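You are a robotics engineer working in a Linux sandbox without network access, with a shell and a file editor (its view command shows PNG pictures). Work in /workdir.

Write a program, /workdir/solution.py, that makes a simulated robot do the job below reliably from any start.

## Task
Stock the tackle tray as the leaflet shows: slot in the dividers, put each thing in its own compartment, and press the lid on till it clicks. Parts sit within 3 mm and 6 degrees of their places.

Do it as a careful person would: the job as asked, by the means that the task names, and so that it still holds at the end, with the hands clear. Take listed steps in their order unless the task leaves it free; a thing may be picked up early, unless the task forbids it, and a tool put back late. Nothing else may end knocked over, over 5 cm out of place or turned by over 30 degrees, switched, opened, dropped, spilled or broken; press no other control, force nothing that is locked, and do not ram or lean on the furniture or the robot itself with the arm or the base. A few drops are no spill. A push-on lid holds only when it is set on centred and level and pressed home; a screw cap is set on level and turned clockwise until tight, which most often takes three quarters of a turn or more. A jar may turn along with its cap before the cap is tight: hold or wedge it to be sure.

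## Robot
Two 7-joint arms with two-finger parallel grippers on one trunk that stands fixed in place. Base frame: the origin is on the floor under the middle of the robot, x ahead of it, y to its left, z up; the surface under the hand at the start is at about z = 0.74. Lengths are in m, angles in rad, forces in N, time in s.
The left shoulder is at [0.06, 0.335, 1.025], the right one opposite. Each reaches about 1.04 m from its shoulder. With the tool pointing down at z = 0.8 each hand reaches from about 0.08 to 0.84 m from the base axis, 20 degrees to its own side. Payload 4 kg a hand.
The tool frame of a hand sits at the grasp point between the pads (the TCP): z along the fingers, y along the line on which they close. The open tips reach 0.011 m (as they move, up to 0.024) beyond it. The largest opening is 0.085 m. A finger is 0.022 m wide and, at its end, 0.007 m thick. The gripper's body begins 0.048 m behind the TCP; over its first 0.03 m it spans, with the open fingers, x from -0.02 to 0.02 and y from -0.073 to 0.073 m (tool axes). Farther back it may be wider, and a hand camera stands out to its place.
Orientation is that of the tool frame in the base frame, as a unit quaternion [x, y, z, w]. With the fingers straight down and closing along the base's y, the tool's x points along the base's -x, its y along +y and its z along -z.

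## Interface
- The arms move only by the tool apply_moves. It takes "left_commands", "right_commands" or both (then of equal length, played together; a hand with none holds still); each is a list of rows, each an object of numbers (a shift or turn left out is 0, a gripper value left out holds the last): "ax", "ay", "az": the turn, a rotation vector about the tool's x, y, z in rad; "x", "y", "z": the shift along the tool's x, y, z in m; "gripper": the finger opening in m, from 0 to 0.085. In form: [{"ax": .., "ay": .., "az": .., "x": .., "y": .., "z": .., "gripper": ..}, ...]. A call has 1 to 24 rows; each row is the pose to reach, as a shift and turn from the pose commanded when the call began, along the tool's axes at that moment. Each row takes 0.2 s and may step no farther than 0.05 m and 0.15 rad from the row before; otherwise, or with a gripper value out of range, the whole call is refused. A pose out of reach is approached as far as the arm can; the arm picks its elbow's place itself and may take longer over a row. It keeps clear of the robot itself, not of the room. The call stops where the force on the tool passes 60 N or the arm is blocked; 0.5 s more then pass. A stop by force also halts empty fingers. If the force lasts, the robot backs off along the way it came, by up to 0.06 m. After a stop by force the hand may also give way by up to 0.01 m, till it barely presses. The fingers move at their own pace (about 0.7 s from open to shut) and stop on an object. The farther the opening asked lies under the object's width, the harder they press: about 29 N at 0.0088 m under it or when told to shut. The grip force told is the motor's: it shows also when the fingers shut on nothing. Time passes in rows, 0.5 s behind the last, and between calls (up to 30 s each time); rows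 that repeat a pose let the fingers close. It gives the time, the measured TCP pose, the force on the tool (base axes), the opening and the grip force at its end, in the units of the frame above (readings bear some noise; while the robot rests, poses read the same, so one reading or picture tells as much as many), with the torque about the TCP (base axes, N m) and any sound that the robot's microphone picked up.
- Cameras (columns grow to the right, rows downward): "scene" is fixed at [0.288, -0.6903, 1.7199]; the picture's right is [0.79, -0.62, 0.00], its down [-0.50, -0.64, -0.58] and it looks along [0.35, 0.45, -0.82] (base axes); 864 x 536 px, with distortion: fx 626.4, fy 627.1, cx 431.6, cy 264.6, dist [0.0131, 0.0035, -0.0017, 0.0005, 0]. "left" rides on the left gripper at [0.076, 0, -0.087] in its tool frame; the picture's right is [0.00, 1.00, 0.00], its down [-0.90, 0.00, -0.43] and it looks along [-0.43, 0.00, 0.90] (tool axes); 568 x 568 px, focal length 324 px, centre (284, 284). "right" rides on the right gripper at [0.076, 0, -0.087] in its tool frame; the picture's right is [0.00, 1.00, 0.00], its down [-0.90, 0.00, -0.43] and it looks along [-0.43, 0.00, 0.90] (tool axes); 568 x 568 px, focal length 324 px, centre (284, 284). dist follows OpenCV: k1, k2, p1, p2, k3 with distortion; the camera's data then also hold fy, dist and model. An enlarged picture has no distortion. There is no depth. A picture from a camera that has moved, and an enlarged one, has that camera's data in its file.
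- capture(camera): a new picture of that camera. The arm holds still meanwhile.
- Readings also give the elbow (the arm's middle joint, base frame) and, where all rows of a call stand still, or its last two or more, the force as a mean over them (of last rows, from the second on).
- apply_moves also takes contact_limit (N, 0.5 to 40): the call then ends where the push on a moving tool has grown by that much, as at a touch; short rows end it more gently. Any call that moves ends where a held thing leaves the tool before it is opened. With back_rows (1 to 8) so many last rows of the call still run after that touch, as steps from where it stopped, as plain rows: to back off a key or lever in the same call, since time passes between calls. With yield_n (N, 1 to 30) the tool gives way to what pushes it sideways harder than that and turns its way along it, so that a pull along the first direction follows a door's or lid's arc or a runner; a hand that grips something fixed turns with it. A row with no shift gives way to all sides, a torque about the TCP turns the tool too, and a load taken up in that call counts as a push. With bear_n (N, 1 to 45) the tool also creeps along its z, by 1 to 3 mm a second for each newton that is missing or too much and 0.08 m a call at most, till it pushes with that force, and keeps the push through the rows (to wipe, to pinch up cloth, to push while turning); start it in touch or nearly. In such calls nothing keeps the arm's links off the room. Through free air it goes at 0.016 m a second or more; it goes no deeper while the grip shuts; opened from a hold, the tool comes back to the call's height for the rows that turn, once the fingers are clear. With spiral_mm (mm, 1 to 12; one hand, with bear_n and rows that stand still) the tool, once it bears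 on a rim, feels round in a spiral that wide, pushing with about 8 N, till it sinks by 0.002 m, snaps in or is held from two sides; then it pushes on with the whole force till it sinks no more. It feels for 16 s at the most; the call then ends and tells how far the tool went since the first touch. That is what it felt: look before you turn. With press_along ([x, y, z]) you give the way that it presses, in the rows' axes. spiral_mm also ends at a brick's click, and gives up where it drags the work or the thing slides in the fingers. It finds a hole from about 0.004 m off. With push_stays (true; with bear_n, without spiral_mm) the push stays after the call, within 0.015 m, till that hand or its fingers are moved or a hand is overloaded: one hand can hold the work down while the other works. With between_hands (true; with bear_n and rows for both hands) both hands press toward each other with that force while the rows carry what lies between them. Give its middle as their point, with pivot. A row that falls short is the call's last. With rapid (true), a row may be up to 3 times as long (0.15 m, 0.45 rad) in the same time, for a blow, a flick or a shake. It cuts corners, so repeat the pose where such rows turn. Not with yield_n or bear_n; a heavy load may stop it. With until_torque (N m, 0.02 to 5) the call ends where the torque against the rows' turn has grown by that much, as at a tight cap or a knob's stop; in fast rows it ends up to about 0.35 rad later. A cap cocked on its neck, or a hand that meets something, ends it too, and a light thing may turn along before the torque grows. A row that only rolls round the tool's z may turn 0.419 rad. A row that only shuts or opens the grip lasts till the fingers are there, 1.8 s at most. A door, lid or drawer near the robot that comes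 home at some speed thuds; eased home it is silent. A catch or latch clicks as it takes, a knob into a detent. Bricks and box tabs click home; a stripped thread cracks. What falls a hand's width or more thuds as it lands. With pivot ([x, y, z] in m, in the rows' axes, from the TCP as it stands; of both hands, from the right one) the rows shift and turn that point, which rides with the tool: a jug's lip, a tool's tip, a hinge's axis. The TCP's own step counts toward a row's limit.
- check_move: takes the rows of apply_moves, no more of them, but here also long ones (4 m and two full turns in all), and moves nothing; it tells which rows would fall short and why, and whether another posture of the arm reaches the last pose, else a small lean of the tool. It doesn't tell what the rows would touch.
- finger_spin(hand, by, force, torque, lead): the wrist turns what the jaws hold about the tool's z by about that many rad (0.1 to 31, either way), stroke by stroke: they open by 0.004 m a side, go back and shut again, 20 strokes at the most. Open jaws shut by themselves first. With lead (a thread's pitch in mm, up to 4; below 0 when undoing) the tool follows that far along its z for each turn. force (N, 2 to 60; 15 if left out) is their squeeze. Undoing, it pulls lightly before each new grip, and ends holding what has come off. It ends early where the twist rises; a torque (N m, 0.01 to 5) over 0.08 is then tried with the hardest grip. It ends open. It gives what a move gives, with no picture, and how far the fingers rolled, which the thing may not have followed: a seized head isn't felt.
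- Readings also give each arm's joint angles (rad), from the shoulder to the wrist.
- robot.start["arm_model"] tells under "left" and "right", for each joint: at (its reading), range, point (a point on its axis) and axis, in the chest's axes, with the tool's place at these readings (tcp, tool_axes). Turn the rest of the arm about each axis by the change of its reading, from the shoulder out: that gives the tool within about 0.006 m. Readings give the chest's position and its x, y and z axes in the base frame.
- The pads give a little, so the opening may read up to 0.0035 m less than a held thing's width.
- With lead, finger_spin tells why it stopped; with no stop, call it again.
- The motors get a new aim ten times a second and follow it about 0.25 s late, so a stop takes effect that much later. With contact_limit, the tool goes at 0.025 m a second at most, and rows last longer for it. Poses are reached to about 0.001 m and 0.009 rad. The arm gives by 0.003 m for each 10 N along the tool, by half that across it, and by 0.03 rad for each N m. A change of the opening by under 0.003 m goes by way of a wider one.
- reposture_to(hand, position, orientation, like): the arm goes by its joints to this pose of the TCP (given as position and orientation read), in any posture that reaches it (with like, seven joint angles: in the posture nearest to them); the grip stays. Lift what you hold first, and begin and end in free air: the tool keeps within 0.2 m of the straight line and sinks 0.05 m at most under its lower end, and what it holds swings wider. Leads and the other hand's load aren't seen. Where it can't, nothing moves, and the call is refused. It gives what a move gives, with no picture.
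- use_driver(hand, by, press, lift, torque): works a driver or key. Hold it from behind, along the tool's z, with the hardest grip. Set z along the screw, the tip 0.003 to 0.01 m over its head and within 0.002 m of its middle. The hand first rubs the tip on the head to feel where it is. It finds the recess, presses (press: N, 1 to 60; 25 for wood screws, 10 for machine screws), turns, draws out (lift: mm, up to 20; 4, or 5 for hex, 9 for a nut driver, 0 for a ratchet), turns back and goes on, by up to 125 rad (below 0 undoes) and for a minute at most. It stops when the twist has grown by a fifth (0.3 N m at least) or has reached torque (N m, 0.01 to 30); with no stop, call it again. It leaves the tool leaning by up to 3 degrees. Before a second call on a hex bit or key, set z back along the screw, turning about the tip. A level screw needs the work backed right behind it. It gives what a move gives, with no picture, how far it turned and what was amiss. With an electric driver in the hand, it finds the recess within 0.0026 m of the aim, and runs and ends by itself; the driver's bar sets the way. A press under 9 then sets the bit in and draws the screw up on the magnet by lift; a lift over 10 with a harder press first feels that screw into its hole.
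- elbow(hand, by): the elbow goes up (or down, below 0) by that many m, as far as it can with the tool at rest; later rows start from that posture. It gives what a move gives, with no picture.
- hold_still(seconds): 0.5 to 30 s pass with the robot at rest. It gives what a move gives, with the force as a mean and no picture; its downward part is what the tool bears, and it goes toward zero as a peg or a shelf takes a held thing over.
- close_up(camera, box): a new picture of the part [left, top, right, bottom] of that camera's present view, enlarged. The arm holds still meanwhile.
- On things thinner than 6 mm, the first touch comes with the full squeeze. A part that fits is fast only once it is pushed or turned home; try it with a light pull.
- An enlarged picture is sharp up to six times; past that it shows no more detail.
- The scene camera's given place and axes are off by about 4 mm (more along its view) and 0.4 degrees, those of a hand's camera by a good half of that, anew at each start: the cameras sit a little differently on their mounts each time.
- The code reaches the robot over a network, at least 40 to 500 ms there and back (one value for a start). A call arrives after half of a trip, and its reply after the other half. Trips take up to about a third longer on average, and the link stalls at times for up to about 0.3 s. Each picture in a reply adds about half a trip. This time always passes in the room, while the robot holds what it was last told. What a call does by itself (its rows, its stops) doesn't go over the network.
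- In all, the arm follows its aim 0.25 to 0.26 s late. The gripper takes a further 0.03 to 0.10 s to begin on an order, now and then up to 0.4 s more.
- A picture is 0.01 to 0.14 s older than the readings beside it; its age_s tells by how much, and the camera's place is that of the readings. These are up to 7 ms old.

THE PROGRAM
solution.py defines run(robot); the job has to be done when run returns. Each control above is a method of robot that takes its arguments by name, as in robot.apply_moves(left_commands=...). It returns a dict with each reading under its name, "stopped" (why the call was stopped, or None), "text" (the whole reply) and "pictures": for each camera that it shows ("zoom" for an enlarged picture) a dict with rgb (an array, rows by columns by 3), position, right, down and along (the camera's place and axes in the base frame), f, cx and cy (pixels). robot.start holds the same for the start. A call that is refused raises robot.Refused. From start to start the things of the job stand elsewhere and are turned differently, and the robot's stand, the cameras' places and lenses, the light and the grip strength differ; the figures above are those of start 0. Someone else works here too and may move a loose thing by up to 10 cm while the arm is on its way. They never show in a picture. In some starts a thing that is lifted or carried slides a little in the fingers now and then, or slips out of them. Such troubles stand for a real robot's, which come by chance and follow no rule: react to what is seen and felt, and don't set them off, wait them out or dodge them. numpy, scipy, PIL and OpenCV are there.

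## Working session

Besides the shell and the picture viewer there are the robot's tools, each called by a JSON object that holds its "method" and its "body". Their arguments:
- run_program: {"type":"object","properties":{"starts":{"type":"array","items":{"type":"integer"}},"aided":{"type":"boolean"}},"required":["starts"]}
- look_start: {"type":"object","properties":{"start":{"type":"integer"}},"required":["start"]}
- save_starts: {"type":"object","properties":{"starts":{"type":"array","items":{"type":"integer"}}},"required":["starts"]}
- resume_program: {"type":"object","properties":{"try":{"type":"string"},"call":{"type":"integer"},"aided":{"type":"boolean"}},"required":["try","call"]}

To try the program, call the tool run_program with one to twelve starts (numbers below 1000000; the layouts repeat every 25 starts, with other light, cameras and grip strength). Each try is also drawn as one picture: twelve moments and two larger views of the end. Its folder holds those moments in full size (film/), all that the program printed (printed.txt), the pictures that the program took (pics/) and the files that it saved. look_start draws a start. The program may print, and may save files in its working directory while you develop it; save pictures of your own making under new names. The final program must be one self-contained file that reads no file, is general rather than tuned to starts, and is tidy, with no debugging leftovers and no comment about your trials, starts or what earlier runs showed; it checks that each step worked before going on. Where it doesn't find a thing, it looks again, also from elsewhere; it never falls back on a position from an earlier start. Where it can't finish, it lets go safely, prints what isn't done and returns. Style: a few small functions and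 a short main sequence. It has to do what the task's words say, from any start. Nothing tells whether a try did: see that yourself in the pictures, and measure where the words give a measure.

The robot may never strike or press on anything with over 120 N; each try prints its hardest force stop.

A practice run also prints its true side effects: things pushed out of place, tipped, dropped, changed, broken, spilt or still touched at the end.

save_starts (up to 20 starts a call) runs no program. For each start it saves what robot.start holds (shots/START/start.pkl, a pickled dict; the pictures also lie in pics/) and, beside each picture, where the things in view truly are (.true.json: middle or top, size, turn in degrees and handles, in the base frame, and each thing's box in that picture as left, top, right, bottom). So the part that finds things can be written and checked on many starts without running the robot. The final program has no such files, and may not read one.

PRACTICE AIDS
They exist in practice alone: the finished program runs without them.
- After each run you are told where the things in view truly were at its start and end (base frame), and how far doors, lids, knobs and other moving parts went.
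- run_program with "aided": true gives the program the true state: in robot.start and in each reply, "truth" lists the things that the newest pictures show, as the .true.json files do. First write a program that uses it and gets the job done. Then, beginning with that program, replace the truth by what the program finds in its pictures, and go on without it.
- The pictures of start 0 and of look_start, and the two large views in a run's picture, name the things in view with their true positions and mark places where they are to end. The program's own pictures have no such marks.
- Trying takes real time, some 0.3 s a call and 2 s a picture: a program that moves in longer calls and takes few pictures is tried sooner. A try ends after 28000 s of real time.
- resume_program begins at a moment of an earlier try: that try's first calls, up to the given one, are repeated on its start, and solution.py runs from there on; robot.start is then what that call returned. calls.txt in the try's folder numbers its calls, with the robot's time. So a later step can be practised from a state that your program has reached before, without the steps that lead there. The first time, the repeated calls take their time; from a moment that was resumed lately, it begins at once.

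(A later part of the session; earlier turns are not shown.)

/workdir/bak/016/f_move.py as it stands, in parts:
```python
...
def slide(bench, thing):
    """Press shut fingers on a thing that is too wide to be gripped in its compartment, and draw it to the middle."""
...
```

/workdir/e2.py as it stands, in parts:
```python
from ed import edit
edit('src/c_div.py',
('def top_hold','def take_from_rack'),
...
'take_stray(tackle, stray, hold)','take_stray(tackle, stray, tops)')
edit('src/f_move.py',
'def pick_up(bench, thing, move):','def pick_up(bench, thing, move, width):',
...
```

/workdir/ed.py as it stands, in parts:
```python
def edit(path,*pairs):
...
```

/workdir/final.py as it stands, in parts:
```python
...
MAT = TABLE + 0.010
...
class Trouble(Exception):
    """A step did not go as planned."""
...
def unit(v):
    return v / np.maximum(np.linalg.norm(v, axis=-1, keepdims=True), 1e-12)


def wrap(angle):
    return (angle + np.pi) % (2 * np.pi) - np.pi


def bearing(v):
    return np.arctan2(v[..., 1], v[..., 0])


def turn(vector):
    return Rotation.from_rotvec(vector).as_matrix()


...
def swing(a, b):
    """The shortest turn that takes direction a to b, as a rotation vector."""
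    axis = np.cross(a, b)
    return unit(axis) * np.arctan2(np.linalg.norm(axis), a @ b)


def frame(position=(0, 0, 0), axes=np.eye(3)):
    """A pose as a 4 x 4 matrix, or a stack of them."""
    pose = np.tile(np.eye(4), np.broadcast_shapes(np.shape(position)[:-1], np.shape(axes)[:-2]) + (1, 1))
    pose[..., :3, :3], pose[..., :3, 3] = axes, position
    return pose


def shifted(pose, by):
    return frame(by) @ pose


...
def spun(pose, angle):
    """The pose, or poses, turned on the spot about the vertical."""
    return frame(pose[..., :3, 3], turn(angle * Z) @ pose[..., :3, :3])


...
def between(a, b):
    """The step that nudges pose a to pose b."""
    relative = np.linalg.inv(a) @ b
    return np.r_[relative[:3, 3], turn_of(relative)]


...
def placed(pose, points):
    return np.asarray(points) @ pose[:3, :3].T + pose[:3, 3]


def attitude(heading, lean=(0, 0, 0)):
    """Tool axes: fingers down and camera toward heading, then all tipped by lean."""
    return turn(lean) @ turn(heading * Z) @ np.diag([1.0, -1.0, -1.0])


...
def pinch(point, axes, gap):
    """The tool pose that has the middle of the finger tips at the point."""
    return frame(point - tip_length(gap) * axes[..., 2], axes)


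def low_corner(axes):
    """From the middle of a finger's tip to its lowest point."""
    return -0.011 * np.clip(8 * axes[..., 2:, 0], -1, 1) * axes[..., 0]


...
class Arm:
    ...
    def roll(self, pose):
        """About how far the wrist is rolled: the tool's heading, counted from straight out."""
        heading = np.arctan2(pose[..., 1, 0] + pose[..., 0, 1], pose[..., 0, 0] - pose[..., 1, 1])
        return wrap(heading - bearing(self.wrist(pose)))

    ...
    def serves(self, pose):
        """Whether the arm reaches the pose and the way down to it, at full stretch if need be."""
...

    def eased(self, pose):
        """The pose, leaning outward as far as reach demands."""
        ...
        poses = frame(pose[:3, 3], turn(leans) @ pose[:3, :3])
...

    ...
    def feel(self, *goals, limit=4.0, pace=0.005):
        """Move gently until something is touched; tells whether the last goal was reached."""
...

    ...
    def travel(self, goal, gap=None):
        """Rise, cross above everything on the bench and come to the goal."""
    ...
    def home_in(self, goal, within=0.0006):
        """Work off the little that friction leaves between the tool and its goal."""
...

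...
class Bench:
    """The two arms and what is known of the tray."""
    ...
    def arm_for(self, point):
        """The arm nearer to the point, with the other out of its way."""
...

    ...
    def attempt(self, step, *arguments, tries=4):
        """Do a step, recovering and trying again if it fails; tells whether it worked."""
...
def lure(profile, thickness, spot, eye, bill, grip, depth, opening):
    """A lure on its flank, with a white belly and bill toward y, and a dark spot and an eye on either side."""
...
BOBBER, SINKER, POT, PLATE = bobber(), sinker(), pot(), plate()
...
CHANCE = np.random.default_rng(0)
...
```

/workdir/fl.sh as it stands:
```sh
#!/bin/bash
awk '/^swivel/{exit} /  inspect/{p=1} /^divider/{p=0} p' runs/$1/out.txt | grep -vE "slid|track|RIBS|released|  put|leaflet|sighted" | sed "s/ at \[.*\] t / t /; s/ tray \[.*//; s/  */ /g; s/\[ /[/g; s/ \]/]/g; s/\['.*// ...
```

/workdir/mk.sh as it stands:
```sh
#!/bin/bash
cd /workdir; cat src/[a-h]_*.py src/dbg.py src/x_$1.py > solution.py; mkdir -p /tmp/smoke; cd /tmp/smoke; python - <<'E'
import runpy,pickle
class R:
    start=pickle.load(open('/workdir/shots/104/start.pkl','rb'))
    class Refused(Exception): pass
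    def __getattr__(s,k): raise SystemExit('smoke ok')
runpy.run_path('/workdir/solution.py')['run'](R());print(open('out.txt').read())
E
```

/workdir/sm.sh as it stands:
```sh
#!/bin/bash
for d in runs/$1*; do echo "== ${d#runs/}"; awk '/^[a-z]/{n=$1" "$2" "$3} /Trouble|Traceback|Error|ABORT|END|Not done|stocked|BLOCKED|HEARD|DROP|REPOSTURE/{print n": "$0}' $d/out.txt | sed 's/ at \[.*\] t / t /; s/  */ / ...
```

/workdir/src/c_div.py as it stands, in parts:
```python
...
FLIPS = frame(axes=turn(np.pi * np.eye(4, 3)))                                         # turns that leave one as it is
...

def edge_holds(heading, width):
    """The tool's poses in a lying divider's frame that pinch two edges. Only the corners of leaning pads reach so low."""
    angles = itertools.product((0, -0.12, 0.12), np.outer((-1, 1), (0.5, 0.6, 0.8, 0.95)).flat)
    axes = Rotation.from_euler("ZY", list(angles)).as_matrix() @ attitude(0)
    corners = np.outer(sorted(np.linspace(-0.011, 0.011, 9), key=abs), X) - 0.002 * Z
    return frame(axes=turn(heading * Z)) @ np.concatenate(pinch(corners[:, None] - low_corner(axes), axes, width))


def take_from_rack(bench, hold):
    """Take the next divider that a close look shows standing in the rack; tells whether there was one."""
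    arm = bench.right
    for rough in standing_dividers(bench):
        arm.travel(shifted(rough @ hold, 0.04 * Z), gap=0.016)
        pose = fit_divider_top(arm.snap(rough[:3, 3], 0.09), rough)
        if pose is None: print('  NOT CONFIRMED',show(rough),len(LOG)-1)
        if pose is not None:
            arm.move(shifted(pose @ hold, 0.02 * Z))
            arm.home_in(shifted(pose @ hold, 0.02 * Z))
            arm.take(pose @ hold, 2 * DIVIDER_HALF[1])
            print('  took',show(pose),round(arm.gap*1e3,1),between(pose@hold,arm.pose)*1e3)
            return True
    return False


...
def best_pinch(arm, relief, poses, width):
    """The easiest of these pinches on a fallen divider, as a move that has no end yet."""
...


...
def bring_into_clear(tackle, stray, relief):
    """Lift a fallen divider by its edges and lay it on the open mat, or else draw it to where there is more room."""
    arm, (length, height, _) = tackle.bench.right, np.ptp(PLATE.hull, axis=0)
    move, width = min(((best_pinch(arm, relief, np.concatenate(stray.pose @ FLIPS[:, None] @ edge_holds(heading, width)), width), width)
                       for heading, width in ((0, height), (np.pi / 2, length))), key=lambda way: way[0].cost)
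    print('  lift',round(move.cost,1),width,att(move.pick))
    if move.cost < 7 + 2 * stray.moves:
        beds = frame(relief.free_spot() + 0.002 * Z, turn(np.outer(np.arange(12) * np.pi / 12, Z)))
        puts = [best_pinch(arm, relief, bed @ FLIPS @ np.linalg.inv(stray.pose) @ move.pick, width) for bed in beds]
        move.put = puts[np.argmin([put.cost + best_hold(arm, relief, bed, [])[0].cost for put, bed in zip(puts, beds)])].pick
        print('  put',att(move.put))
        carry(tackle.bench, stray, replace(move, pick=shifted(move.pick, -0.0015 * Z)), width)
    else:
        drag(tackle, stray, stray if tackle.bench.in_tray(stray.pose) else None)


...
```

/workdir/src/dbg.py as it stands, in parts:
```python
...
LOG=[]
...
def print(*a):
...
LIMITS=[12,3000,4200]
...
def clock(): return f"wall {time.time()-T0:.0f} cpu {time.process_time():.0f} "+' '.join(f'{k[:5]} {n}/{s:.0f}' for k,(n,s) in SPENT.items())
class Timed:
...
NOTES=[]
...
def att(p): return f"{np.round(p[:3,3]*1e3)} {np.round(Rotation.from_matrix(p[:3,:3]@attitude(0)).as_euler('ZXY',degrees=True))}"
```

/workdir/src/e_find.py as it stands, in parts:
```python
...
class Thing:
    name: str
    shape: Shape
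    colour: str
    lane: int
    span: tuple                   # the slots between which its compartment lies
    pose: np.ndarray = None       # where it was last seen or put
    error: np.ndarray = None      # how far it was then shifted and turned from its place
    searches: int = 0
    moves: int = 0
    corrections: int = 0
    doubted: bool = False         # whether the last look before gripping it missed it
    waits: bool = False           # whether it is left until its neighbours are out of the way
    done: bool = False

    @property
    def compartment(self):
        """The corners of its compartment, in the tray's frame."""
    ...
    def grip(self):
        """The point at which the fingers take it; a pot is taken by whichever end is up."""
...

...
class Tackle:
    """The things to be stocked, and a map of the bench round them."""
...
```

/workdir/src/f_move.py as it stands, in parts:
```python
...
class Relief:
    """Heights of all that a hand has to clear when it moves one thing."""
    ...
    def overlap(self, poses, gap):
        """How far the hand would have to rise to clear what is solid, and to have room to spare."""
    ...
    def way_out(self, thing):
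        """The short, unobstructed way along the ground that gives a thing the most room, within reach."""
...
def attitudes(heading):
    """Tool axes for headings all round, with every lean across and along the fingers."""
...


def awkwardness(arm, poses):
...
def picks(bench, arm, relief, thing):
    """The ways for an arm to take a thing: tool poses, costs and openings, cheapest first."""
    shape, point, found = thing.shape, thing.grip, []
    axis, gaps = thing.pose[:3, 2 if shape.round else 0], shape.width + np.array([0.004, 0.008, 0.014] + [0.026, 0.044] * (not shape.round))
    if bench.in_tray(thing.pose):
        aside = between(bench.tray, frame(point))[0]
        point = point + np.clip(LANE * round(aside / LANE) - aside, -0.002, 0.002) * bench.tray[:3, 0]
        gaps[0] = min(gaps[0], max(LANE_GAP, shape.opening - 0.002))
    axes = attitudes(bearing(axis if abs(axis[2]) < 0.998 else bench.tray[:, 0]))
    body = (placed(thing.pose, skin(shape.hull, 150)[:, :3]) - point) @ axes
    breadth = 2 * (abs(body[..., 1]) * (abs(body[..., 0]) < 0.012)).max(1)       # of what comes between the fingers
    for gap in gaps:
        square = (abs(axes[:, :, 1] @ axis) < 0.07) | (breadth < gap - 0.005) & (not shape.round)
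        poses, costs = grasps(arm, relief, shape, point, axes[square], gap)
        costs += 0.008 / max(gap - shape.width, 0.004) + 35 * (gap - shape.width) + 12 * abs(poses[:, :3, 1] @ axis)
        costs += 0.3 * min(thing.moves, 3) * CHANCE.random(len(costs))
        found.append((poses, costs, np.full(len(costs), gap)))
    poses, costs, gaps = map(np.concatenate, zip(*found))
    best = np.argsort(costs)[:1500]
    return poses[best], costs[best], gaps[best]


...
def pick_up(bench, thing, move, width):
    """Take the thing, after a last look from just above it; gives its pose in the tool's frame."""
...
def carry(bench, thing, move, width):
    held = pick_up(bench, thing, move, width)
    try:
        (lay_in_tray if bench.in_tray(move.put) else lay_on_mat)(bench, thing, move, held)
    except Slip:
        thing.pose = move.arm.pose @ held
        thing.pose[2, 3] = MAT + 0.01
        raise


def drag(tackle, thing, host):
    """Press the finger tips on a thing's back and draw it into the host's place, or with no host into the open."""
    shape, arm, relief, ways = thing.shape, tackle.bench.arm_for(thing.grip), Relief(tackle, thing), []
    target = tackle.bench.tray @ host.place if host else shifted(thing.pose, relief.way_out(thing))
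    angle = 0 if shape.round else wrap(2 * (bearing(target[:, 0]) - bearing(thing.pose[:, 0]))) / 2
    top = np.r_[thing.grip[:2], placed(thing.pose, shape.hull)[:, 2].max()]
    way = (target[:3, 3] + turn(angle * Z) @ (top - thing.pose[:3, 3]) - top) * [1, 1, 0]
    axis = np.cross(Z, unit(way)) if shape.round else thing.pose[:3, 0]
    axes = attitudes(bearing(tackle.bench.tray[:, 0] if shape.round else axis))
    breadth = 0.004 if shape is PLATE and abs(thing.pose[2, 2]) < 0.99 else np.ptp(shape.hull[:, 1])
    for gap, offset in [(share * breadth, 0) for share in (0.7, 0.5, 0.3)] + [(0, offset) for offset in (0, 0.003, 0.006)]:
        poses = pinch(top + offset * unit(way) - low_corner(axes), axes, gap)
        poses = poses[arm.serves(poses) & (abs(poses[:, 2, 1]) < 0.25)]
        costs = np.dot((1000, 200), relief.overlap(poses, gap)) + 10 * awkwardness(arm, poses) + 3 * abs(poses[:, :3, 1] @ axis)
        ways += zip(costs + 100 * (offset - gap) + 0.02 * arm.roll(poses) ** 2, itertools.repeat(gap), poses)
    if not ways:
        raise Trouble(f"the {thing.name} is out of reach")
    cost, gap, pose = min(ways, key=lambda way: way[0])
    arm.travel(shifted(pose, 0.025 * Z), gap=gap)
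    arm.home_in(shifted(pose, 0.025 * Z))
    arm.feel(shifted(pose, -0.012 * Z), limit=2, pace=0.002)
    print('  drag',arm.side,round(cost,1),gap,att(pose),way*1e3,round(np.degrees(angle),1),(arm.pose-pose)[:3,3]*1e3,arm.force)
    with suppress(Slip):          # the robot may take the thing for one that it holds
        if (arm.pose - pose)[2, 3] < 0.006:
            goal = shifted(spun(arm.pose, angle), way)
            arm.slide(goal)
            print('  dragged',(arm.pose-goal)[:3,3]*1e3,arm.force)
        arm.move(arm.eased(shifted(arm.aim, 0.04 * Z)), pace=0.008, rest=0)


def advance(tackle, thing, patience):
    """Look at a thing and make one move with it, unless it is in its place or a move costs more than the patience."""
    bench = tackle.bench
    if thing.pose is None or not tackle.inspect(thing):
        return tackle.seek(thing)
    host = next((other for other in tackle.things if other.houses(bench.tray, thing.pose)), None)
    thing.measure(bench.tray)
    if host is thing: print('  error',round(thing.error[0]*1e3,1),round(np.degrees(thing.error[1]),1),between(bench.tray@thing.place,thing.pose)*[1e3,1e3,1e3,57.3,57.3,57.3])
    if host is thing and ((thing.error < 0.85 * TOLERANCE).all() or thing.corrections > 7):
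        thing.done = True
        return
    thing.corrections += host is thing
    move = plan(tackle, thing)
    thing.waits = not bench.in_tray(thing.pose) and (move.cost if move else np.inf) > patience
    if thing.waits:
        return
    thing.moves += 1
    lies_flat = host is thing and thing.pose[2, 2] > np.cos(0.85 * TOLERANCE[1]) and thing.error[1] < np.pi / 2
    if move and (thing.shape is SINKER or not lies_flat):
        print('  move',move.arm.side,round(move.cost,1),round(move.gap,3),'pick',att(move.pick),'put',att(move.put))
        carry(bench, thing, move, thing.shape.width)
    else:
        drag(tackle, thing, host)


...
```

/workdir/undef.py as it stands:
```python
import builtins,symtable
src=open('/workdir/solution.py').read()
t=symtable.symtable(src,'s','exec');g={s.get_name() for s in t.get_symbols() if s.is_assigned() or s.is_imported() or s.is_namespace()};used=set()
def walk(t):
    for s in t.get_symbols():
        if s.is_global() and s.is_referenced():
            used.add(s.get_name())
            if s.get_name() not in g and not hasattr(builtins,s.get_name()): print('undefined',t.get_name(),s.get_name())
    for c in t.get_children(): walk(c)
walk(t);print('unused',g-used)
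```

```bash
cd /workdir; ./sm.sh 036 | grep -v HEARD
```

```text
== 036_start200
split shot pot: Trouble: the split shot pot has moved. t 443.9
red crankbait 12: Trouble: what was held slipped out. t 1029.0
lid : The tray is stocked and its lid has clicked on.
lid : END wall 2656
== 036_start201
first sinker 27: Trouble: the right arm fell short. t 1254.7
first sinker 27: REPOSTURE right [-1.332, 1.058, -1.778, 1.613, -2.1, -1.735, 2.183]
first sinker 27: Trouble: the right arm fell short. t 1331.6
first sinker 27: REPOSTURE right [-1.325, 1.063, -1.784, 1.607, -2.091, -1.738, 2.187]
first sinker 27: Trouble: the right arm fell short. t 1409.3
first sinker 27: REPOSTURE right [-1.321, 1.072, -1.803, 1.607, -2.084, -1.756, 2.173]
first sinker 27: Trouble: the right arm fell short. t 1486.6
first sinker 27: REPOSTURE right [-1.321, 1.073, -1.789, 1.614, -2.084, -1.744, 2.173]
first sinker inf: Trouble: the right arm fell short. t 1833.7
first sinker inf: REPOSTURE right [-1.312, 1.066, -1.78, 1.593, -2.086, -1.744, 2.189]
first sinker inf: Trouble: the right arm fell short. t 1909.7
first sinker inf: REPOSTURE right [-1.321, 1.075, -1.784, 1.609, -2.084, -1.74, 2.183]
first sinker inf: Trouble: the right arm fell short. t 1992.8
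first sinker inf: REPOSTURE right [-1.333, 1.077, -1.794, 1.621, -2.084, -1.74, 2.182]
first sinker inf: Trouble: the right arm fell short. t 2068.7
first sinker inf: REPOSTURE right [-1.321, 1.066, -1.782, 1.606, -2.091, -1.738, 2.185]
first sinker inf: REPOSTURE right [0.042, 0.48, 0.951, 1.644, 2.73, -1.241, -2.723]
lid : The tray is stocked and its lid has clicked on.
lid : END wall 3595
== 036_start204
pink minnow 12: Trouble: what was held slipped out. t 1069.9
blue minnow inf: Trouble: what was held slipped out. t 1549.1
lid : The tray is stocked and its lid has clicked on.
lid : END wall 2961
== 036_start207
second bobber 12: Trouble: the second bobber has moved. t 671.8
lid : The tray is stocked and its lid has clicked on.
lid : END wall 3190
== 036_start209
: REPOSTURE right [2.063, -0.403, 2.527, 1.662, 0.246, 1.159, -0.176]
first bobber 12: Trouble: the first bobber has moved. t 882.6
lid : The tray is stocked and its lid has clicked on.
lid : END wall 2584
== 036_start211
divider 0 : Trouble: what was held slipped out. t 72.3
divider 0 : Trouble: the fallen divider could not be taken. t 308.1
divider 0 : Trouble: the fallen divider could not be taken. t 494.5
divider 0 : Trouble: the fallen divider could not be taken. t 680.3
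divider 0 : Trouble: the fallen divider could not be taken. t 872.0
divider 0 : Trouble: the fallen divider could not be taken. t 1055.7
divider 0 : Trouble: the fallen divider could not be taken. t 1238.4
divider 0 : Trouble: the fallen divider could not be taken. t 1422.7
divider 0 : Not done: 8 of the dividers, the tackle and the lid.
divider 0 : END wall 2231
== 036_start212
divider 4 : BLOCKED [-1.77 -0.67 35.69] []
first bobber 12: Trouble: the tray is not where it was. t 745.9
green crankbait 12: Trouble: the fingers took no proper hold. t 873.3
green crankbait 12: Trouble: the fingers took no proper hold. t 925.3
lid : The tray is stocked and its lid has clicked on.
lid : END wall 2641
== 036_start213
yellow crankbait 12: Trouble: the yellow crankbait has moved. t 1167.7
lid : The tray is stocked and its lid has clicked on.
lid : END wall 2770
== 036_start214
divider 1 : Trouble: what was held slipped out. t 120.1
divider 7 : Trouble: what was held slipped out. t 393.4
green crankbait 12: Trouble: what was held slipped out. t 985.4
red crankbait 12: Trouble: what was held slipped out. t 1179.2
red crankbait 12: Trouble: what was held slipped out. t 1180.4
lid : Trouble: what was held slipped out. t 2425.5
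lid : Not done: the exact placing of the red crankbait.
lid : END wall 3885
== 036_start216
lid : The tray is stocked and its lid has clicked on.
lid : END wall 2185
== 036_start219
first sinker 12: REPOSTURE right [-0.155, 0.386, 0.614, 1.662, 2.902, -1.169, -2.897]
lid : The tray is stocked and its lid has clicked on.
lid : END wall 2408
== 036_start224
divider 0 : Trouble: what was held slipped out. t 68.2
divider 3 : Trouble: what was held slipped out. t 184.4
first bobber 12: Trouble: what was held slipped out. t 731.5
first bobber 27: Trouble: the first bobber has moved. t 1253.3
lid : The tray is stocked and its lid has clicked on.
lid : END wall 2540
```

```bash
cd /workdir && ./fl.sh 036_start211 | head -40; cat th.sh; ./th.sh 036_start214 "red crankbait" | cut -c1-170 | head -90
```

```text
 inspect right [15, 16] [628.9 -62.6 754.3] [0.09 -0.28 -120.2] tilt 0
 fallen 47.4 0.0573 [612 -53 772] [150 -0 50]
 lift 27.6 0.0573 [622 -59 774] [157 0 29]
 drag right -0.1 0.017 [629 -63 780] [60 0 0] [0.29 -67.3 0] 30.3 [0.2 0.3 0.43] [-0.2 -0.2 1.3]
 dragged [0.41 0.35 -1.7] [0.6 1.8 3.7]
 inspect right [23, 24] [628.7 -77.3 754.3] [-0.07 -0.39 63] tilt 0
 fallen 47.5 0.0573 [611 -68 772] [153 0 50]
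 lift 27.6 0.0573 [622 -74 774] [-20 0 -29]
 drag right -0.1 0.017 [629 -77 780] [63 0 0] [2.0 -67.1 0] 28.9 [-0.18 0.53 0.54] [1 0.1 1.8]
 dragged [0.34 -0.31 -2.1] [-0.3 1.2 2.9]
 inspect right [25, 26] [628.9 -82.6 754.4] [-0.04 0.17 -115.6] tilt 0
 fallen 47.4 0.0573 [611 -74 772] [154 -0 50]
 lift 27.3 0.0573 [622 -79 775] [161 0 29]
 drag right -0.1 0.017 [629 -83 780] [64 0 0] [2.4 -67.3 0] 28.1 [0.65 -0.08 0.46] [0.3 -0.4 1.3]
 dragged [0.24 -0 -1.8] [0 2.9 3.4]
 inspect right [27, 28] [629 -89.2 755.1] [0.03 0.05 -115.8] tilt 0
 fallen 46.5 0.0573 [611 -81 773] [154 0 50]
 lift 26.5 0.0573 [622 -86 775] [161 0 29]
 drag right -0.3 0.017 [629 -89 780] [64 0 0] [3.0 -67.1 -0] 28.8 [-0.36 -0.55 -0.22] [0.1 0.1 -0.3]
 dragged [-0.28 0.18 -1.9] [-0.8 1.1 3.6]
 inspect right [29, 30] [628.5 -92.2 754.8] [0.08 0.09 64.9] tilt 0
Trouble: the fallen divider could not be taken t 308.1
 inspect right [35, 36] [628.4 -92 755.1] [0.4 -0.16 -115.2] tilt 0
 fallen 46.6 0.0573 [611 -84 773] [155 0 50]
 lift 26.5 0.0573 [621 -89 775] [162 0 29]
 drag right -0.3 0.017 [628 -92 780] [65 0 0] [3.5 -67.3 -0] 28.4 [1.0 1.0 -0.27] [0.4 0.6 0.4]
 dragged [-0.26 -0.42 -1.9] [-1.2 1.6 3.4]
 inspect right [37, 38] [629 -95.7 754.8] [0.13 0.03 -115.1] tilt 0
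 fallen 46.9 0.0573 [611 -87 773] [155 0 50]
 lift 27.0 0.0573 [622 -92 775] [162 0 29]
 drag right -0.2 0.017 [629 -96 780] [65 0 0] [3.7 -67.3 0] 28.5 [1.8 -0.31 0.01] [0.3 0.2 0.9]
 dragged [-0.26 -0.18 -1.9] [-0.4 1.7 2.6]
 inspect right [39, 40] [629.1 -99.9 754.2] [0.08 -0.18 -114.5] tilt 0
 fallen 47.5 0.0573 [611 -92 772] [155 0 50]
 lift 27.5 0.0573 [622 -97 774] [162 0 29]
 drag right -0.1 0.017 [629 -100 780] [65 0 0] [4.1 -67.2 0] 28.3 [0.16 0.19 0.7] [-0.3 -0.4 0.6]
 dragged [0.39 -0.28 -2.2] [-0.5 2.1 2.6]
 inspect right [41, 42] [629.4 -104.2 755] [0.31 0.01 65.2] tilt 0
 fallen 46.7 0.0573 [612 -96 773] [155 -0 50]
 lift 26.6 0.0573 [622 -101 775] [-18 0 -29]
#!/bin/bash
# th.sh run name
sed 's/ wall .*//; s/  */ /g; s/\[ /[/g; s/ \]/]/g; s/\. / /g; s/\.\]/]/g' runs/$1/out.txt | awk -v n="$2" '/^[a-z]/{p=index($0,n)==1} p' | grep -v "${3:-released\|sighted\|plan\|RIBS}" | cut -c1-165
red crankbait 12 0 t 1124
 inspect left [143, 144] [495.8 217.6 749.9] [0.02 0.02 -103.66] tilt 0 moved [3.44 5.45 -14.74] [0.88 0.96 0.8 0.94]
 move right -0.1 0.04 pick [493 204 768] [76 0 0] put [687 -123 781] [-90 0 0]
 track [145] [0.65 -0.14 -0.63 -0.01 -0.12 -0.69] [0.67 0.94]
 took 25.5 [0.5 1.83 -0.79 6.52 -5.06 -3.07] [0.1 0.8 0.2]
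Trouble: what was held slipped out at [420.3 568.5 978.4] [685.5 -92.4 844.3] t 1179.2
red crankbait 12 1 t 1179
Trouble: what was held slipped out at [420.3 568.5 978.4] [685.3 -92.4 844.3] t 1180.4
red crankbait 12 2 t 1180
 inspect right [148, 149] [674.2 -133.5 762.8] [0.16 -0.13 95.96] tilt 0 moved [-11.33 -27.95 2.82] [0.88 1.04 0.84 1.09]
 error 13.2 6.1 [3.69 12.71 -0.18 0.02 -0.18 6.13]
 drag right 0.8 0 [680 -121 796] [96 3 0] [14.14 -3.65 0] -6.1 [0.1 0.31 -0.49] [-0.1 0.3 0.7]
 slid [-0.24 -0.55 -5.5] [0 0.2 -0.5] []
 slid [0.66 -0.05 -8.8] [0.9 -1.1 3] []
 slid [-0.14 0.15 -8.4] [0.2 -0.2 4.3] []
 dragged [-0.14 0.15 -8.4] [0.2 -0.2 4.3]
red crankbait 12 3 t 1237
 inspect right [150, 151] [673 -132.1 762.6] [0.32 0.13 90.39] tilt 0 moved [-1.14 1.39 -0.19] [0.8 1.04 0.75 1.01]
 error 14.6 0.7 [4.88 13.79 -0.37 0.29 -0.12 0.59]
 drag right 0.6 0 [679 -121 796] [90 0 0] [13.91 -4.93 0] -0.6 [-1.71 0.57 0.08] [0.2 0.4 0.9]
 slid [0.89 0.33 -7.5] [0.4 -0.1 1.8] []
 slid [-0.11 0.13 -7.8] [1.1 -0.5 3] []
 dragged [-0.11 0.13 -7.8] [1.1 -0.5 3]
red crankbait 12 4 t 1276
 inspect right [152, 153] [672.2 -131.3 763.7] [0.06 -0.04 91.01] tilt 0 moved [-0.83 0.78 1.11] [0.83 1.05 0.78 1.05]
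 error 14.9 1.1 [5.6 13.8 0.74 0.01 -0.06 1.07]
 drag right 0.6 0 [678 -120 797] [91 0 0] [14.04 -5.61 -0] -1.1 [-0.85 0.51 -0.92] [0.2 0.1 0.9]
 slid [0.96 0.11 -7.8] [0.5 0.2 0.1] []
 slid [0.86 0.01 -8.3] [0.8 0.6 3.8] []
 slid [0.06 -0.19 -8.2] [2.2 -0.8 2] []
 dragged [0.06 -0.19 -8.2] [2.2 -0.8 2]
red crankbait 12 5 t 1320
 inspect right [154, 155] [670.1 -131 762.9] [-0.04 -0.08 92.08] tilt 0 moved [-2.1 0.3 -0.81] [0.85 1.04 0.82 1.07]
 error 15.1 1.8 [6.03 13.88 -0.07 -0.07 -0.03 1.82]
 drag right 0.6 0 [675 -120 796] [92 0 0] [14.33 -5.96 0] -1.8 [-1.17 0.2 -0.31] [-0.2 0.5 0.5]
 slid [-0.13 -0.04 -6.7] [-0.6 -0.8 -0.8] []
 dragged [-0.13 -0.04 -6.7] [-0.6 -0.8 -0.8]
red crankbait 12 6 t 1360
 inspect right [156, 157] [669.9 -131.2 763.1] [0.08 -0.36 92.35] tilt 0 moved [-0.22 -0.25 0.13] [0.84 1.04 0.8 1.05]
 error 15.1 2.0 [6.1 13.78 0.06 -0.18 -0.28 1.97]
 drag right 0.6 0 [675 -120 796] [92 0 0] [14.29 -6 -0] -2.0 [-0.28 0.67 -0.37] [-1.1 0.6 0.3]
 slid [-0.59 0.5 -6.6] [0 0.3 0] []
 slid [0.91 0.4 -8.2] [1.1 0.2 2.9] []
 slid [0.61 0.3 -8.2] [0 0.2 3.5] []
 slid [-0.39 -0 -8.2] [1.9 0.3 3.2] []
 dragged [-0.39 -0 -8.2] [1.9 0.3 3.2]
red crankbait 12 7 t 1404
 inspect right [158, 159] [668.6 -131.6 761.9] [0.2 -0.58 91.48] tilt 1 moved [-1.26 -0.34 -1.12] [0.83 1.04 0.79 1.06]
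 error 15.2 1.1 [5.79 14 -1.06 -0.24 -0.5 0.92]
 drag right 0.6 0 [674 -120 795] [91 0 0] [14.27 -5.65 0] -0.9 [0.23 2.19 0.92] [0.4 -0.3 0.8]
 slid [-0.17 -0.85 -8.1] [0.2 -0.7 0.9] []
 slid [1.03 -0.85 -8.7] [0.9 -0.7 2.9] []
 slid [0.03 0.45 -8.4] [1 -0.9 3.1] []
 dragged [0.03 0.45 -8.4] [1 -0.9 3.1]
red crankbait 12 8 t 1444
 inspect right [160, 161] [668.5 -131.1 763.4] [0.29 0.11 90.8] tilt 0 moved [-0.15 0.49 1.48] [0.84 1.06 0.8 1.04]
 error 15.3 0.4 [6.22 14.01 0.42 0.26 -0.11 0.23]
 drag right 0.6 0 [674 -120 797] [91 0 0] [14.13 -6.07 -0] -0.2 [-0.32 0.16 -0.52] [-0.2 -0.9 1]
 slid [-0.43 -0.43 -7.8] [0.5 -0.1 -0.7] []
 slid [0.37 -0.63 -8.3] [0.5 -1.9 3.8] []
 slid [-0.23 -0.03 -8.2] [0.7 -1.3 3.1] []
 dragged [-0.23 -0.03 -8.2] [0.7 -1.3 3.1]
red crankbait 12 9 t 1489
 inspect right [162, 163] [668.3 -130.6 762.4] [0.04 -0.02 91.12] tilt 0 moved [-0.15 0.47 -1.01] [0.84 1.05 0.8 1.02]
 error 15.6 0.5 [6.59 14.09 -0.59 0.02 -0.04 0.53]
 drag right 0.6 0 [674 -120 796] [91 0 0] [14.28 -6.44 0] -0.5 [-2.65 0.39 0.61] [-0.3 0.7 0.7]
 slid [1.02 0.34 -4.2] [0.4 0.8 2.3] []
 slid [0.42 -0.06 -4] [0.9 0 3.8] []
 dragged [0.42 -0.06 -4] [0.9 0 3.8]
red crankbait 27 0 t 1844
 inspect right [190, 191] [668.1 -131.4 762] [-0.06 -0.04 90.44] tilt 0 moved [-0.23 -0.79 -0.44] [0.63 1.03 0.59 1.02]
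 error 15.3 0.1 [5.86 14.17 -1.03 -0.06 0.01 -0.05]
red crankbait 12 0 t 2358
 inspect right [238, 239] [667.7 -130.8 763.4] [0.17 -0.22 90.85] tilt 0 moved [-0.41 0.6 1.44] [0.87 1.06 0.83 1.06]
 error 15.4 0.8 [6.48 14.02 0.41 -0.04 -0.25 0.72]
```

```bash
cd /workdir && ./th.sh 036_start201 "first sinker" "released\|sighted\|RIBS" | head -22; ./th.sh 036_start201 "first sinker" "released\|sighted\|RIBS" | tail -22;  ./th.sh 036_start214 "red crankbait" "xxx" | grep plan | head -4; grep -n "" runs/036_start211/calls.txt | awk '$2>68 && $2<110' | cut -c1-80
```

```text
first sinker 12 0 t 666
 inspect left [90, 91] [490.5 196.2 749.7] [-74.86 -88.95 53.56] tilt 109 moved [1.69 3.13 -4.62] [0.82 0.78 0.88 0.83]
 plan [('l', inf), ('l', inf), ('l', 15.9), ('r', inf), ('r', inf), ('r', 12.1)] spot [0.57 0.03 0.75] 1.1
first sinker 27 0 t 1213
 inspect left [142, 143] [490.5 196.2 750] [-82.24 -85.59 56.01] tilt 111 moved [-0.07 0 0.23] [0.99 0.85 0.99 0.8]
 plan [('l', inf), ('l', inf), ('l', 16.1), ('r', inf), ('r', inf), ('r', 12.4)] spot [0.57 0.03 0.75] 1.1
 move right 12.4 0.034 pick [478 196 764] [-1 0 -57] put [566 42 773] [120 0 46]
 track [144] [-0.79 -0.64 -0.24 0.2 0.15 -0.02] [1.1 0.78]
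 took 19.9 [0.42 1.07 0.34 -3.39 -1.14 -0.48] [0.5 0 0]
 short ['right hand out of reach, approached as far as the arm can: row 19 (row 19: joint 7 at its end (1 is at the shoulder); short by 0.01 m and 0.157 rad)'] [0.69
Trouble: the right arm fell short at [419.3 567.6 980.7] [540.1 88.1 860.4] t 1254.7
first sinker 27 1 t 1255
 REPOSTURE right [-1.332, 1.058, -1.778, 1.613, -2.1, -1.735, 2.183]
 inspect left [147, 148] [489.6 194.5 749.8] [-72.63 -90.33 52.35] tilt 109 moved [-0.86 -1.62 -0.18] [0.98 0.8 1 0.87]
 plan [('l', inf), ('l', inf), ('l', 17.4), ('r', inf), ('r', inf), ('r', 14.3)] spot [0.57 0.03 0.75] 1.1
 move right 14.3 0.034 pick [477 194 764] [1 0 -57] put [566 42 773] [120 0 46]
 track [149] [-0.37 -0.73 -0.68 0.22 0.1 -0.04] [1.16 0.8]
 took 19.9 [-0.26 -0.25 0.94 3.09 3.31 -3.93] [-0.2 1.1 -1]
 short ['right hand out of reach, approached as far as the arm can: row 19 (row 19: joint 7 at its end (1 is at the shoulder); short by 0.009 m and 0.157 rad)'] [0.6
Trouble: the right arm fell short at [419 567.3 977.9] [539.4 85.6 861] t 1331.6
first sinker 27 2 t 1332
 REPOSTURE right [-1.325, 1.063, -1.784, 1.607, -2.091, -1.738, 2.187]
 REPOSTURE right [-1.321, 1.066, -1.782, 1.606, -2.091, -1.738, 2.185]
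 inspect left [206, 207] [486.9 191.5 749.8] [-65.08 -95.92 45.27] tilt 111 moved [0.35 -1.74 0.27] [0.94 0.86 0.95 0.9]
 plan [('l', inf), ('l', inf), ('l', 31.9), ('r', inf), ('r', inf), ('r', 29.1)] spot [0.57 0.03 0.75] 1.1
 move right 29.1 0.034 pick [478 191 767] [-180 0 40] put [560 24 771] [30 0 -57]
 track [208] [-0.37 -0.72 0.19 0.1 0.19 -0.13] [0.69 0.84]
 took 20.0 [-0.08 0.78 -0.59 0.56 -2.31 -6.81] [-0.7 -0.1 0.8]
 staged [-0.62 0.4 1.67] [-0.2 0.5 0.9] 20.0
first sinker inf 5 t 2165
 REPOSTURE right [0.042, 0.48, 0.951, 1.644, 2.73, -1.241, -2.723]
 inspect right [209, 210] [573.5 32.3 761.1] [-0.38 0.06 -111.69] tilt 0 moved [-1.53 -1.76 -4.07] [0.88 0.79 0.94 0.84]
 plan [('l', 6.1), ('l', 5.7), ('l', 22.3), ('r', -0.0), ('r', 0.5), ('r', 22.2)] spot [0.57 0.03 0.75] 1.1
 move right -0.0 0.034 pick [574 32 776] [32 0 0] put [663 -164 779] [-88 -0 -0]
 track [211] [-0.06 -0.21 0.77 0.5 0.43 0.04] [0.88 0.77]
 took 19.9 [-0.59 -0.43 -0.26 1.92 0.55 -3.66] [0.6 -0.3 -0.1]
 track [213, 214] [0.03 0.22 -0.27 0.67 0.57 0.52] [0.55 0.64 0.59 0.32]
 laid [0.04 -0.26 0.81] [-0.9 -0.4 0.6] 19.9 []
first sinker inf 6 t 2233
 inspect right [215, 216] [663.2 -165.1 765.5] [0.16 1.26 64.51] tilt 1 moved [0.16 -1.41 1.45] [0.54 0.78 0.7 0.74]
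 error 1.2 1.2 [-1.24 -0.12 1.45 0.97 0.73 -27.07]
first sinker 12 0 t 2277
 inspect right [223, 224] [663.1 -164.9 765.3] [-0.41 1.17 148] tilt 1 moved [-0.09 0.16 -0.13] [0.54 0.82 0.68 0.76]
 error 1.0 0.9 [-0.99 -0.02 1.32 0.43 0.86 56.37]
 plan [('l', 5.1), ('l', 4.5), ('l', 4.1), ('r', -0.1), ('r', inf), ('r', 4.2)] spot [0.59 0 0.75] 1.2
 plan [] spot [0.59 0 0.75] 1.2
 plan [] spot [0.59 0 0.75] 1.4
 plan [] spot [0.59 0 0.75] 1.3
32:32 68.1 s apply_moves
33:33 69.4 s apply_moves
34:34 71.5 s apply_moves
35:35 72.3 s apply_moves
36:36 75.8 s apply_moves
37:37 79.9 s apply_moves
38:38 83.2 s apply_moves
39:39 83.4 s capture
40:40 85.5 s apply_moves
41:41 85.7 s capture
42:42 89.5 s apply_moves
43:43 91.2 s apply_moves
44:44 91.4 s capture
45:45 93.2 s apply_moves
46:46 93.4 s capture
47:47 96.5 s apply_moves
48:48 96.7 s close_up
49:49 102.3 s apply_moves
50:50 103.4 s apply_moves
51:51 103.6 s close_up
52:52 109.5 s apply_moves
53:53 109.7 s capture
```

```bash
cd /workdir && cat src/x_res.py; ./th.sh 036_start212 "green crankbait" "released\|sighted\|RIBS" | head -24;  ./th.sh 036_start212 "first bobber" "released\|sighted" | head -14
```

```text
def run(robot):
    b=Bench(robot);r=b.right
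    def where():
        t=robot.capture(camera='right')['truth']
        t=t if isinstance(t,list) else sum(t.values(),[])
        d=[x for x in t if 'divider' in str(x.get('name',x.get('what',x))) and x['centre'][0]>.58]
        return (np.array(d[0]['centre']),np.radians([v for k,v in d[0].items() if 'turn' in k or 'yaw' in k][0]%180)) if d else (None,None)
    c=np.array([.6322,-.208,.755])
    for lean,off in ((20,.004),(28,.008),(34,.009),(39,.011),(34,.009),(28,.008)):
      try:
        for _ in range(2):
          r.face(c,.17);c,yaw=where();c[2]=.754;print(c*1e3,np.degrees(yaw))
          if abs(yaw-np.pi/2)<.06 and abs(c[0]-.634)<.003: break
          p=pinch(c+.002*Z,attitude(yaw-np.pi/2),.03)
          r.travel(shifted(p,.05*Z),gap=.03);r.home_in(shifted(p,.05*Z));r.feel(shifted(p,-.005*Z),limit=2,pace=.003)
          with suppress(Slip): r.slide(shifted(spun(r.pose,np.pi/2-yaw),[.634-c[0],0,0]))
          r.move(shifted(r.aim,.06*Z),pace=.008)
        ax=attitude(yaw-np.pi/2)@turn(np.radians(lean)*Y);low=-.011*np.sign(round(ax[2,0],3))*ax[:,0]
        p=pinch(np.r_[.6292+off,c[1:]]-low,ax,.065);hover=nudged(p,[0,0,-.05,0,0,0])
        def tip(): return round((r.pose[:3,3]+tip_length(r.gap)*r.pose[:3,2]+low)[2]*1e3,2)
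        r.travel(hover,gap=.065);r.home_in(hover)
        ok=r.feel(nudged(p,[0,0,.005,0,0,0]),limit=3,pace=.003);print(lean,c*1e3,round(np.degrees(yaw)),tip(),r.gap,r.force,ax[:,2])
        if tip()<756:
          r.move(nudged(r.aim,[0,0,tip_length(r.gap)-tip_length(.0573),0,0,0]));r.grip(0);print('   shut',r.gap,tip(),r.force,r.reply['right_gripper_force'])
          r.aim=r.pose;at=r.pose
          with suppress(Slip): r.move(shifted(at,.008*Z),pace=.002);print('   up',r.gap,r.reply['right_gripper_force'],(lambda w:w if w is None else w*1e3)(where()[0]));r.feel(at)
        r.grip(.066);r.move(hover,pace=.01)
      except Trouble as e: print(e);r.aim=r.pose
green crankbait 12 0 t 831
 inspect left [123, 124] [427.6 281.9 749.5] [0.61 0.29 172.74] tilt 0 moved [-1.45 1.22 -4.04] [0.82 1.04 0.81 1.08]
 plan [('l', inf), ('l', inf), ('l', 8.1), ('r', 7.9), ('r', 8.4), ('r', 10.2)] spot [0.5 0.08 0.75] 1.2
 move right 7.9 0.04 pick [407 286 772] [-7 -6 -23] put [633 -202 785] [-89 -6 -23]
 track [125] [-0.6 0.35 0.03 -0.09 0.04 -0.29] [0.73 1.07]
Trouble: the fingers took no proper hold at [418.3 570.3 980.7] [402.9 289.3 811.3] t 873.3
green crankbait 12 1 t 873
 inspect left [128, 129] [432.1 284.9 749.6] [1.37 -0.48 175.71] tilt 1 moved [4.56 2.93 0.14] [0.81 1.04 0.83 1.06]
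 plan [('l', inf), ('l', inf), ('l', 10.0), ('r', 7.3), ('r', 7.7), ('r', 12.7)] spot [0.5 0.08 0.75] 1.2
 move right 7.3 0.04 pick [413 288 772] [-4 -6 -17] put [634 -203 785] [-89 -6 -18]
 track [130] [-0.1 0.59 -0.35 0.08 -0.03 -0.49] [0.79 1.03]
Trouble: the fingers took no proper hold at [419.8 568.6 980.6] [409.5 289.6 812.7] t 925.3
green crankbait 12 2 t 925
 inspect left [133, 134] [437.4 282.2 749.5] [0.44 -0.09 169.28] tilt 0 moved [5.24 -2.7 -0.12] [0.83 1.06 0.83 1.08]
 plan [('l', inf), ('l', inf), ('l', 12.5), ('r', inf), ('r', inf), ('r', 21.2)] spot [0.5 0.08 0.75] 1.4
green crankbait 27 0 t 1240
 inspect left [164, 165] [437.4 282 749.9] [0.3 -0.14 169.29] tilt 0 moved [0.04 -0.14 0.47] [0.84 1.05 0.81 1.08]
 plan [('l', inf), ('l', inf), ('l', 11.8), ('r', inf), ('r', inf), ('r', 21.1)] spot [0.5 0.08 0.75] 1.3
 move left 11.8 0.04 pick [425 289 771] [-11 -14 -0] put [502 83 780] [-90 -11 0]
 track [166] [0.23 0.49 -0.29 0.04 -0.15 -0.76] [0.77 1]
 took 24.5 [0.02 -1.51 -0.96 2.56 3.19 -0.87] [-0.3 2.9 -0.1]
 staged [-0.99 -0.62 1.84] [-0.1 0.2 0.9] 24.4
green crankbait 27 1 t 1286
 inspect right [167, 168] [495.3 66.9 759.9] [0.4 -0.4 90.3] tilt 1 moved [-1.05 -1.62 -0.13] [0.8 1.08 0.82 1.03]
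first bobber 12 0 t 708
 inspect right [109, 110] [583.9 134.5 764.3] [-0.23 0.74 137.88] tilt 1 moved [-2.1 2.38 5.75] [0.99 1.1 1.02 1.12]
 plan [('l', 0.5), ('l', 0.0), ('l', 4.3), ('r', 0.2), ('r', 0.7), ('r', 4.3)] spot [0.5 0.08 0.75] 1.1
 move left 0.0 0.043 pick [584 134 782] [-89 0 0] put [569 -20 786] [91 0 1]
 track [111] [0.72 0.71 0.12 0.05 -0.49 0.01] [0.97 1.01]
 took 28.4 [-0.24 -0.38 0.24 0 0 2.71] [-0.1 0.2 0]
 RIBS [112] [0.31, 0.31, 0.31, 0.35, 0.25, 0.35, 0.0]
Trouble: the tray is not where it was at [568.3 -20.9 837.3] [631.5 -426.3 995.8] t 745.9
first bobber 12 1 t 746
 inspect right [115, 116] [584.3 134.2 764.8] [-0.85 -0.48 -93.78] tilt 1 moved [0.33 -0.22 0.42] [0.99 1.08 1.02 1.13]
 plan [('l', 0.6), ('l', 0.1), ('l', 6.4), ('r', 0.2), ('r', 0.7), ('r', 6.5)] spot [0.5 0.08 0.75] 1.1
 move left 0.1 0.043 pick [584 134 782] [61 0 0] put [569 -21 786] [91 0 -1]
 track [117] [0.17 -0.1 -0.77 0.15 0.37 0.17] [0.91 1]
 took 27.9 [1.56 -0.82 -0.35 0.72 2.74 0.09] [-0.1 0.1 0.3]
```

```bash
cd /workdir && python - <<'E'
from ed import edit
edit('src/c_div.py',
('def edge_holds(heading, width):','def take_from_rack'),'''def edge_holds(across, play):
    """The tool's poses in a lying divider's frame that pinch it across, within some play about its middle.

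    Only the corners of leaning pads reach so low."""
    angles = itertools.product(play * np.array([0, -11, 11]), np.outer((-1, 1), (0.5, 0.6, 0.8, 0.95)).flat)
    axes = Rotation.from_euler("ZY", list(angles)).as_matrix() @ attitude(0)
    corners = np.outer(sorted(np.linspace(-play, play, 9), key=abs), X) - 0.002 * Z
    holds = pinch(corners[:, None] - low_corner(axes), axes, np.linalg.norm(across))
    return frame(axes=turn(swing(Y, across))) @ np.concatenate(holds)


''',
('    arm, (length, height, _) = tackle.bench.right',"    print('  lift'"),'''    arm, diagonal, ways = tackle.bench.right, np.ptp(PLATE.hull, axis=0) * [1, 1, 0], []
    for across, play in ((diagonal * Y, 0.011), (diagonal * X, 0.011), (diagonal, 0)):
        width = np.linalg.norm(across)
        ways.append((best_pinch(arm, relief, np.concatenate(stray.pose @ FLIPS[:, None] @ edge_holds(across, play)), width), width))
    move, width = min(ways, key=lambda way: way[0].cost + 4 * (way[1] > 1.1 * PLATE.width))
''')
edit('src/e_find.py',"    searches: int = 0\n","    botched: tuple = ()           # the tool's poses in the last tries to take it that came to nothing\n    searches: int = 0\n")
edit('src/f_move.py',"        costs += 0.3 * min(thing.moves, 3) * CHANCE.random(len(costs))\n",
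"        costs += sum(2 * ((poses * old)[:, :3, :3].sum((1, 2)) > 2.5) for old in thing.botched)\n",
"    held = pick_up(bench, thing, move, width)\n    try:","    thing.botched += (move.pick,)\n    held = pick_up(bench, thing, move, width)\n    try:",
"        thing.pose[2, 3] = MAT + 0.01\n        raise\n","        thing.pose[2, 3] = MAT + 0.01\n        raise\n    thing.botched = ()\n",
('def drag(tackle, thing, host):','def advance'),'''def press_and_draw(arm, pose, gap, strokes):
    """Set the finger tips on a thing's back, at that pose of the tool, and lead it through (shift, turn) from there."""
    arm.travel(shifted(pose, 0.025 * Z), gap=gap)
    arm.home_in(shifted(pose, 0.025 * Z))
    arm.feel(shifted(pose, -0.012 * Z), limit=2, pace=0.002)
    touch = arm.pose
    print('  drag',arm.side,gap,att(pose),len(strokes),strokes[-1][0]*1e3,round(np.degrees(strokes[-1][1]),1),(arm.pose-pose)[:3,3]*1e3,arm.force)
    with suppress(Slip):          # the robot may take the thing for one that it holds
        if (touch - pose)[2, 3] < 0.006:
            for way, angle in strokes:
                arm.slide(shifted(spun(touch, angle), way))
        arm.move(arm.eased(shifted(arm.aim, 0.04 * Z)), pace=0.008, rest=0)


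def way_to(thing, point, target):
    """How far a point of the thing has to go, and the thing to turn, for it to lie along the target."""
    angle = 0 if thing.shape.round else wrap(2 * (bearing(target[:, 0]) - bearing(thing.pose[:, 0]))) / 2
    return (target[:3, 3] + turn(angle * Z) @ (point - thing.pose[:3, 3]) - point) * [1, 1, 0], angle


def drag(tackle, thing, host):
    """Draw a thing into the host's place, or with no host into the open, between the finger tips if there is room."""
    shape, arm, relief, ways = thing.shape, tackle.bench.arm_for(thing.grip), Relief(tackle, thing), []
    top = np.r_[thing.grip[:2], placed(thing.pose, shape.hull)[:, 2].max()]
    way, angle = way_to(thing, top, tackle.bench.tray @ host.place if host else shifted(thing.pose, relief.way_out(thing)))
    axis = np.cross(Z, unit(way)) if shape.round else thing.pose[:3, 0]
    axes = attitudes(bearing(tackle.bench.tray[:, 0] if shape.round else axis))
    breadth = 0.004 if shape is PLATE and abs(thing.pose[2, 2]) < 0.99 else np.ptp(shape.hull[:, 1])
    for gap, offset in [(share * breadth, 0) for share in (0.7, 0.5, 0.3)] + [(0, offset) for offset in (0, 0.003, 0.006)]:
        poses = pinch(top + offset * unit(way) - low_corner(axes), axes, gap)
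        poses = poses[arm.serves(poses) & (abs(poses[:, 2, 1]) < 0.25)]
        costs = np.dot((1000, 200), relief.overlap(poses, gap)) + 10 * awkwardness(arm, poses) + 3 * abs(poses[:, :3, 1] @ axis)
        ways += zip(costs + 100 * (offset - gap) + 0.02 * arm.roll(poses) ** 2, poses, itertools.repeat(gap))
    if not ways:
        raise Trouble(f"the {thing.name} is out of reach")
    press_and_draw(arm, *min(ways, key=lambda way: way[0])[1:], [(way, angle)])


def shunt(bench, lure, host):
    """Work a lure away from a lane's wall in strokes to and fro; drawn straight sideways, it would roll."""
    arm, target, gap = bench.right, bench.tray @ host.place, 0.012
    crest = max(placed(lure.pose, lure.shape.hull), key=lambda corner: corner[2])
    way, angle = way_to(lure, crest, target)
    along, aside = target[:3, :2].T * (way @ target[:3, :2])[:, None]
    strokes = [(along + k / 6 * aside + 0.008 * (-1) ** k * target[:3, 0], k / 6 * angle) for k in range(1, 7)]
    pose = pinch(crest + 0.25 * aside, attitude(bearing(bench.tray[:, 0]) - angle), gap)
    press_and_draw(arm, pose, gap, strokes + [(way, angle)])


''',
"    else:\n        drag(tackle, thing, host)\n","    elif host and not thing.shape.round and abs(between(bench.tray @ host.place, frame(thing.grip))[1]) > 0.008:\n        shunt(bench, thing, host)\n    else:\n        drag(tackle, thing, host)\n")
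E
cat ed.py; grep -n "^def " src/c_div.py src/f_move.py | awk -F: '{print $3}' | sort | uniq -d
cat > src/x_one.py <<'E'
LIMITS[:]=[4,700,900]
def _run(robot):
    b=Bench(robot);b.attempt(b.calibrate);T=Tackle(b);b.upset=True
    print(b.attempt(slot_divider,T,0,tries=2));b.attempt(b.withdraw)
def run(robot):
  try: _run(Timed(robot))
  except Abort: print('ABORT')
  except Exception:
    import traceback;print(traceback.format_exc())
  finally: print('END',clock());pickle.dump((LOG,NOTES),open('log.pkl','wb'))
E
./mk.sh one; python undef.py
```

```text
def edit(path,*pairs):
    s=open(path).read()
    for a,b in zip(pairs[::2],pairs[1::2]):
        if isinstance(a,tuple):
            assert s.count(a[0])==1,(path,a[0],s.count(a[0]))
            i=s.index(a[0]);j=s.index(a[1],i+1) if a[1] else len(s);s=s[:i]+b+s[j:]
        else:
            assert s.count(a)==1,(path,a,s.count(a));s=s.replace(a,b)
    open(path,'w').write(s)
unused {'HANDLE_TOP', 'ENDS_Y', 'run'}smoke ok
```

```bash
cd /workdir && python - <<'E'
from ed import edit
edit('src/f_move.py',"    crest = max(placed(lure.pose, lure.shape.hull), key=lambda corner: corner[2])\n",
"    crest = placed(lure.pose, 0.006 * X) + lure.shape.hull[:, 2].max() * Z\n",
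"""    pose = pinch(crest + 0.25 * aside, attitude(bearing(bench.tray[:, 0]) - angle), gap)
    press_and_draw(arm, pose, gap, strokes + [(way, angle)])
""","""    axes = arm.eased(frame(crest + 0.04 * Z, attitude(bearing(bench.tray[:, 0]) - angle)))[:3, :3]
    press_and_draw(arm, pinch(crest + 0.25 * aside, axes, gap), gap, strokes + [(way, angle)])
""","arm, target, gap = bench.right, bench","arm, target, gap = bench.arm_for(lure.grip), bench")
E
./mk.sh one
```

```text
smoke ok
```

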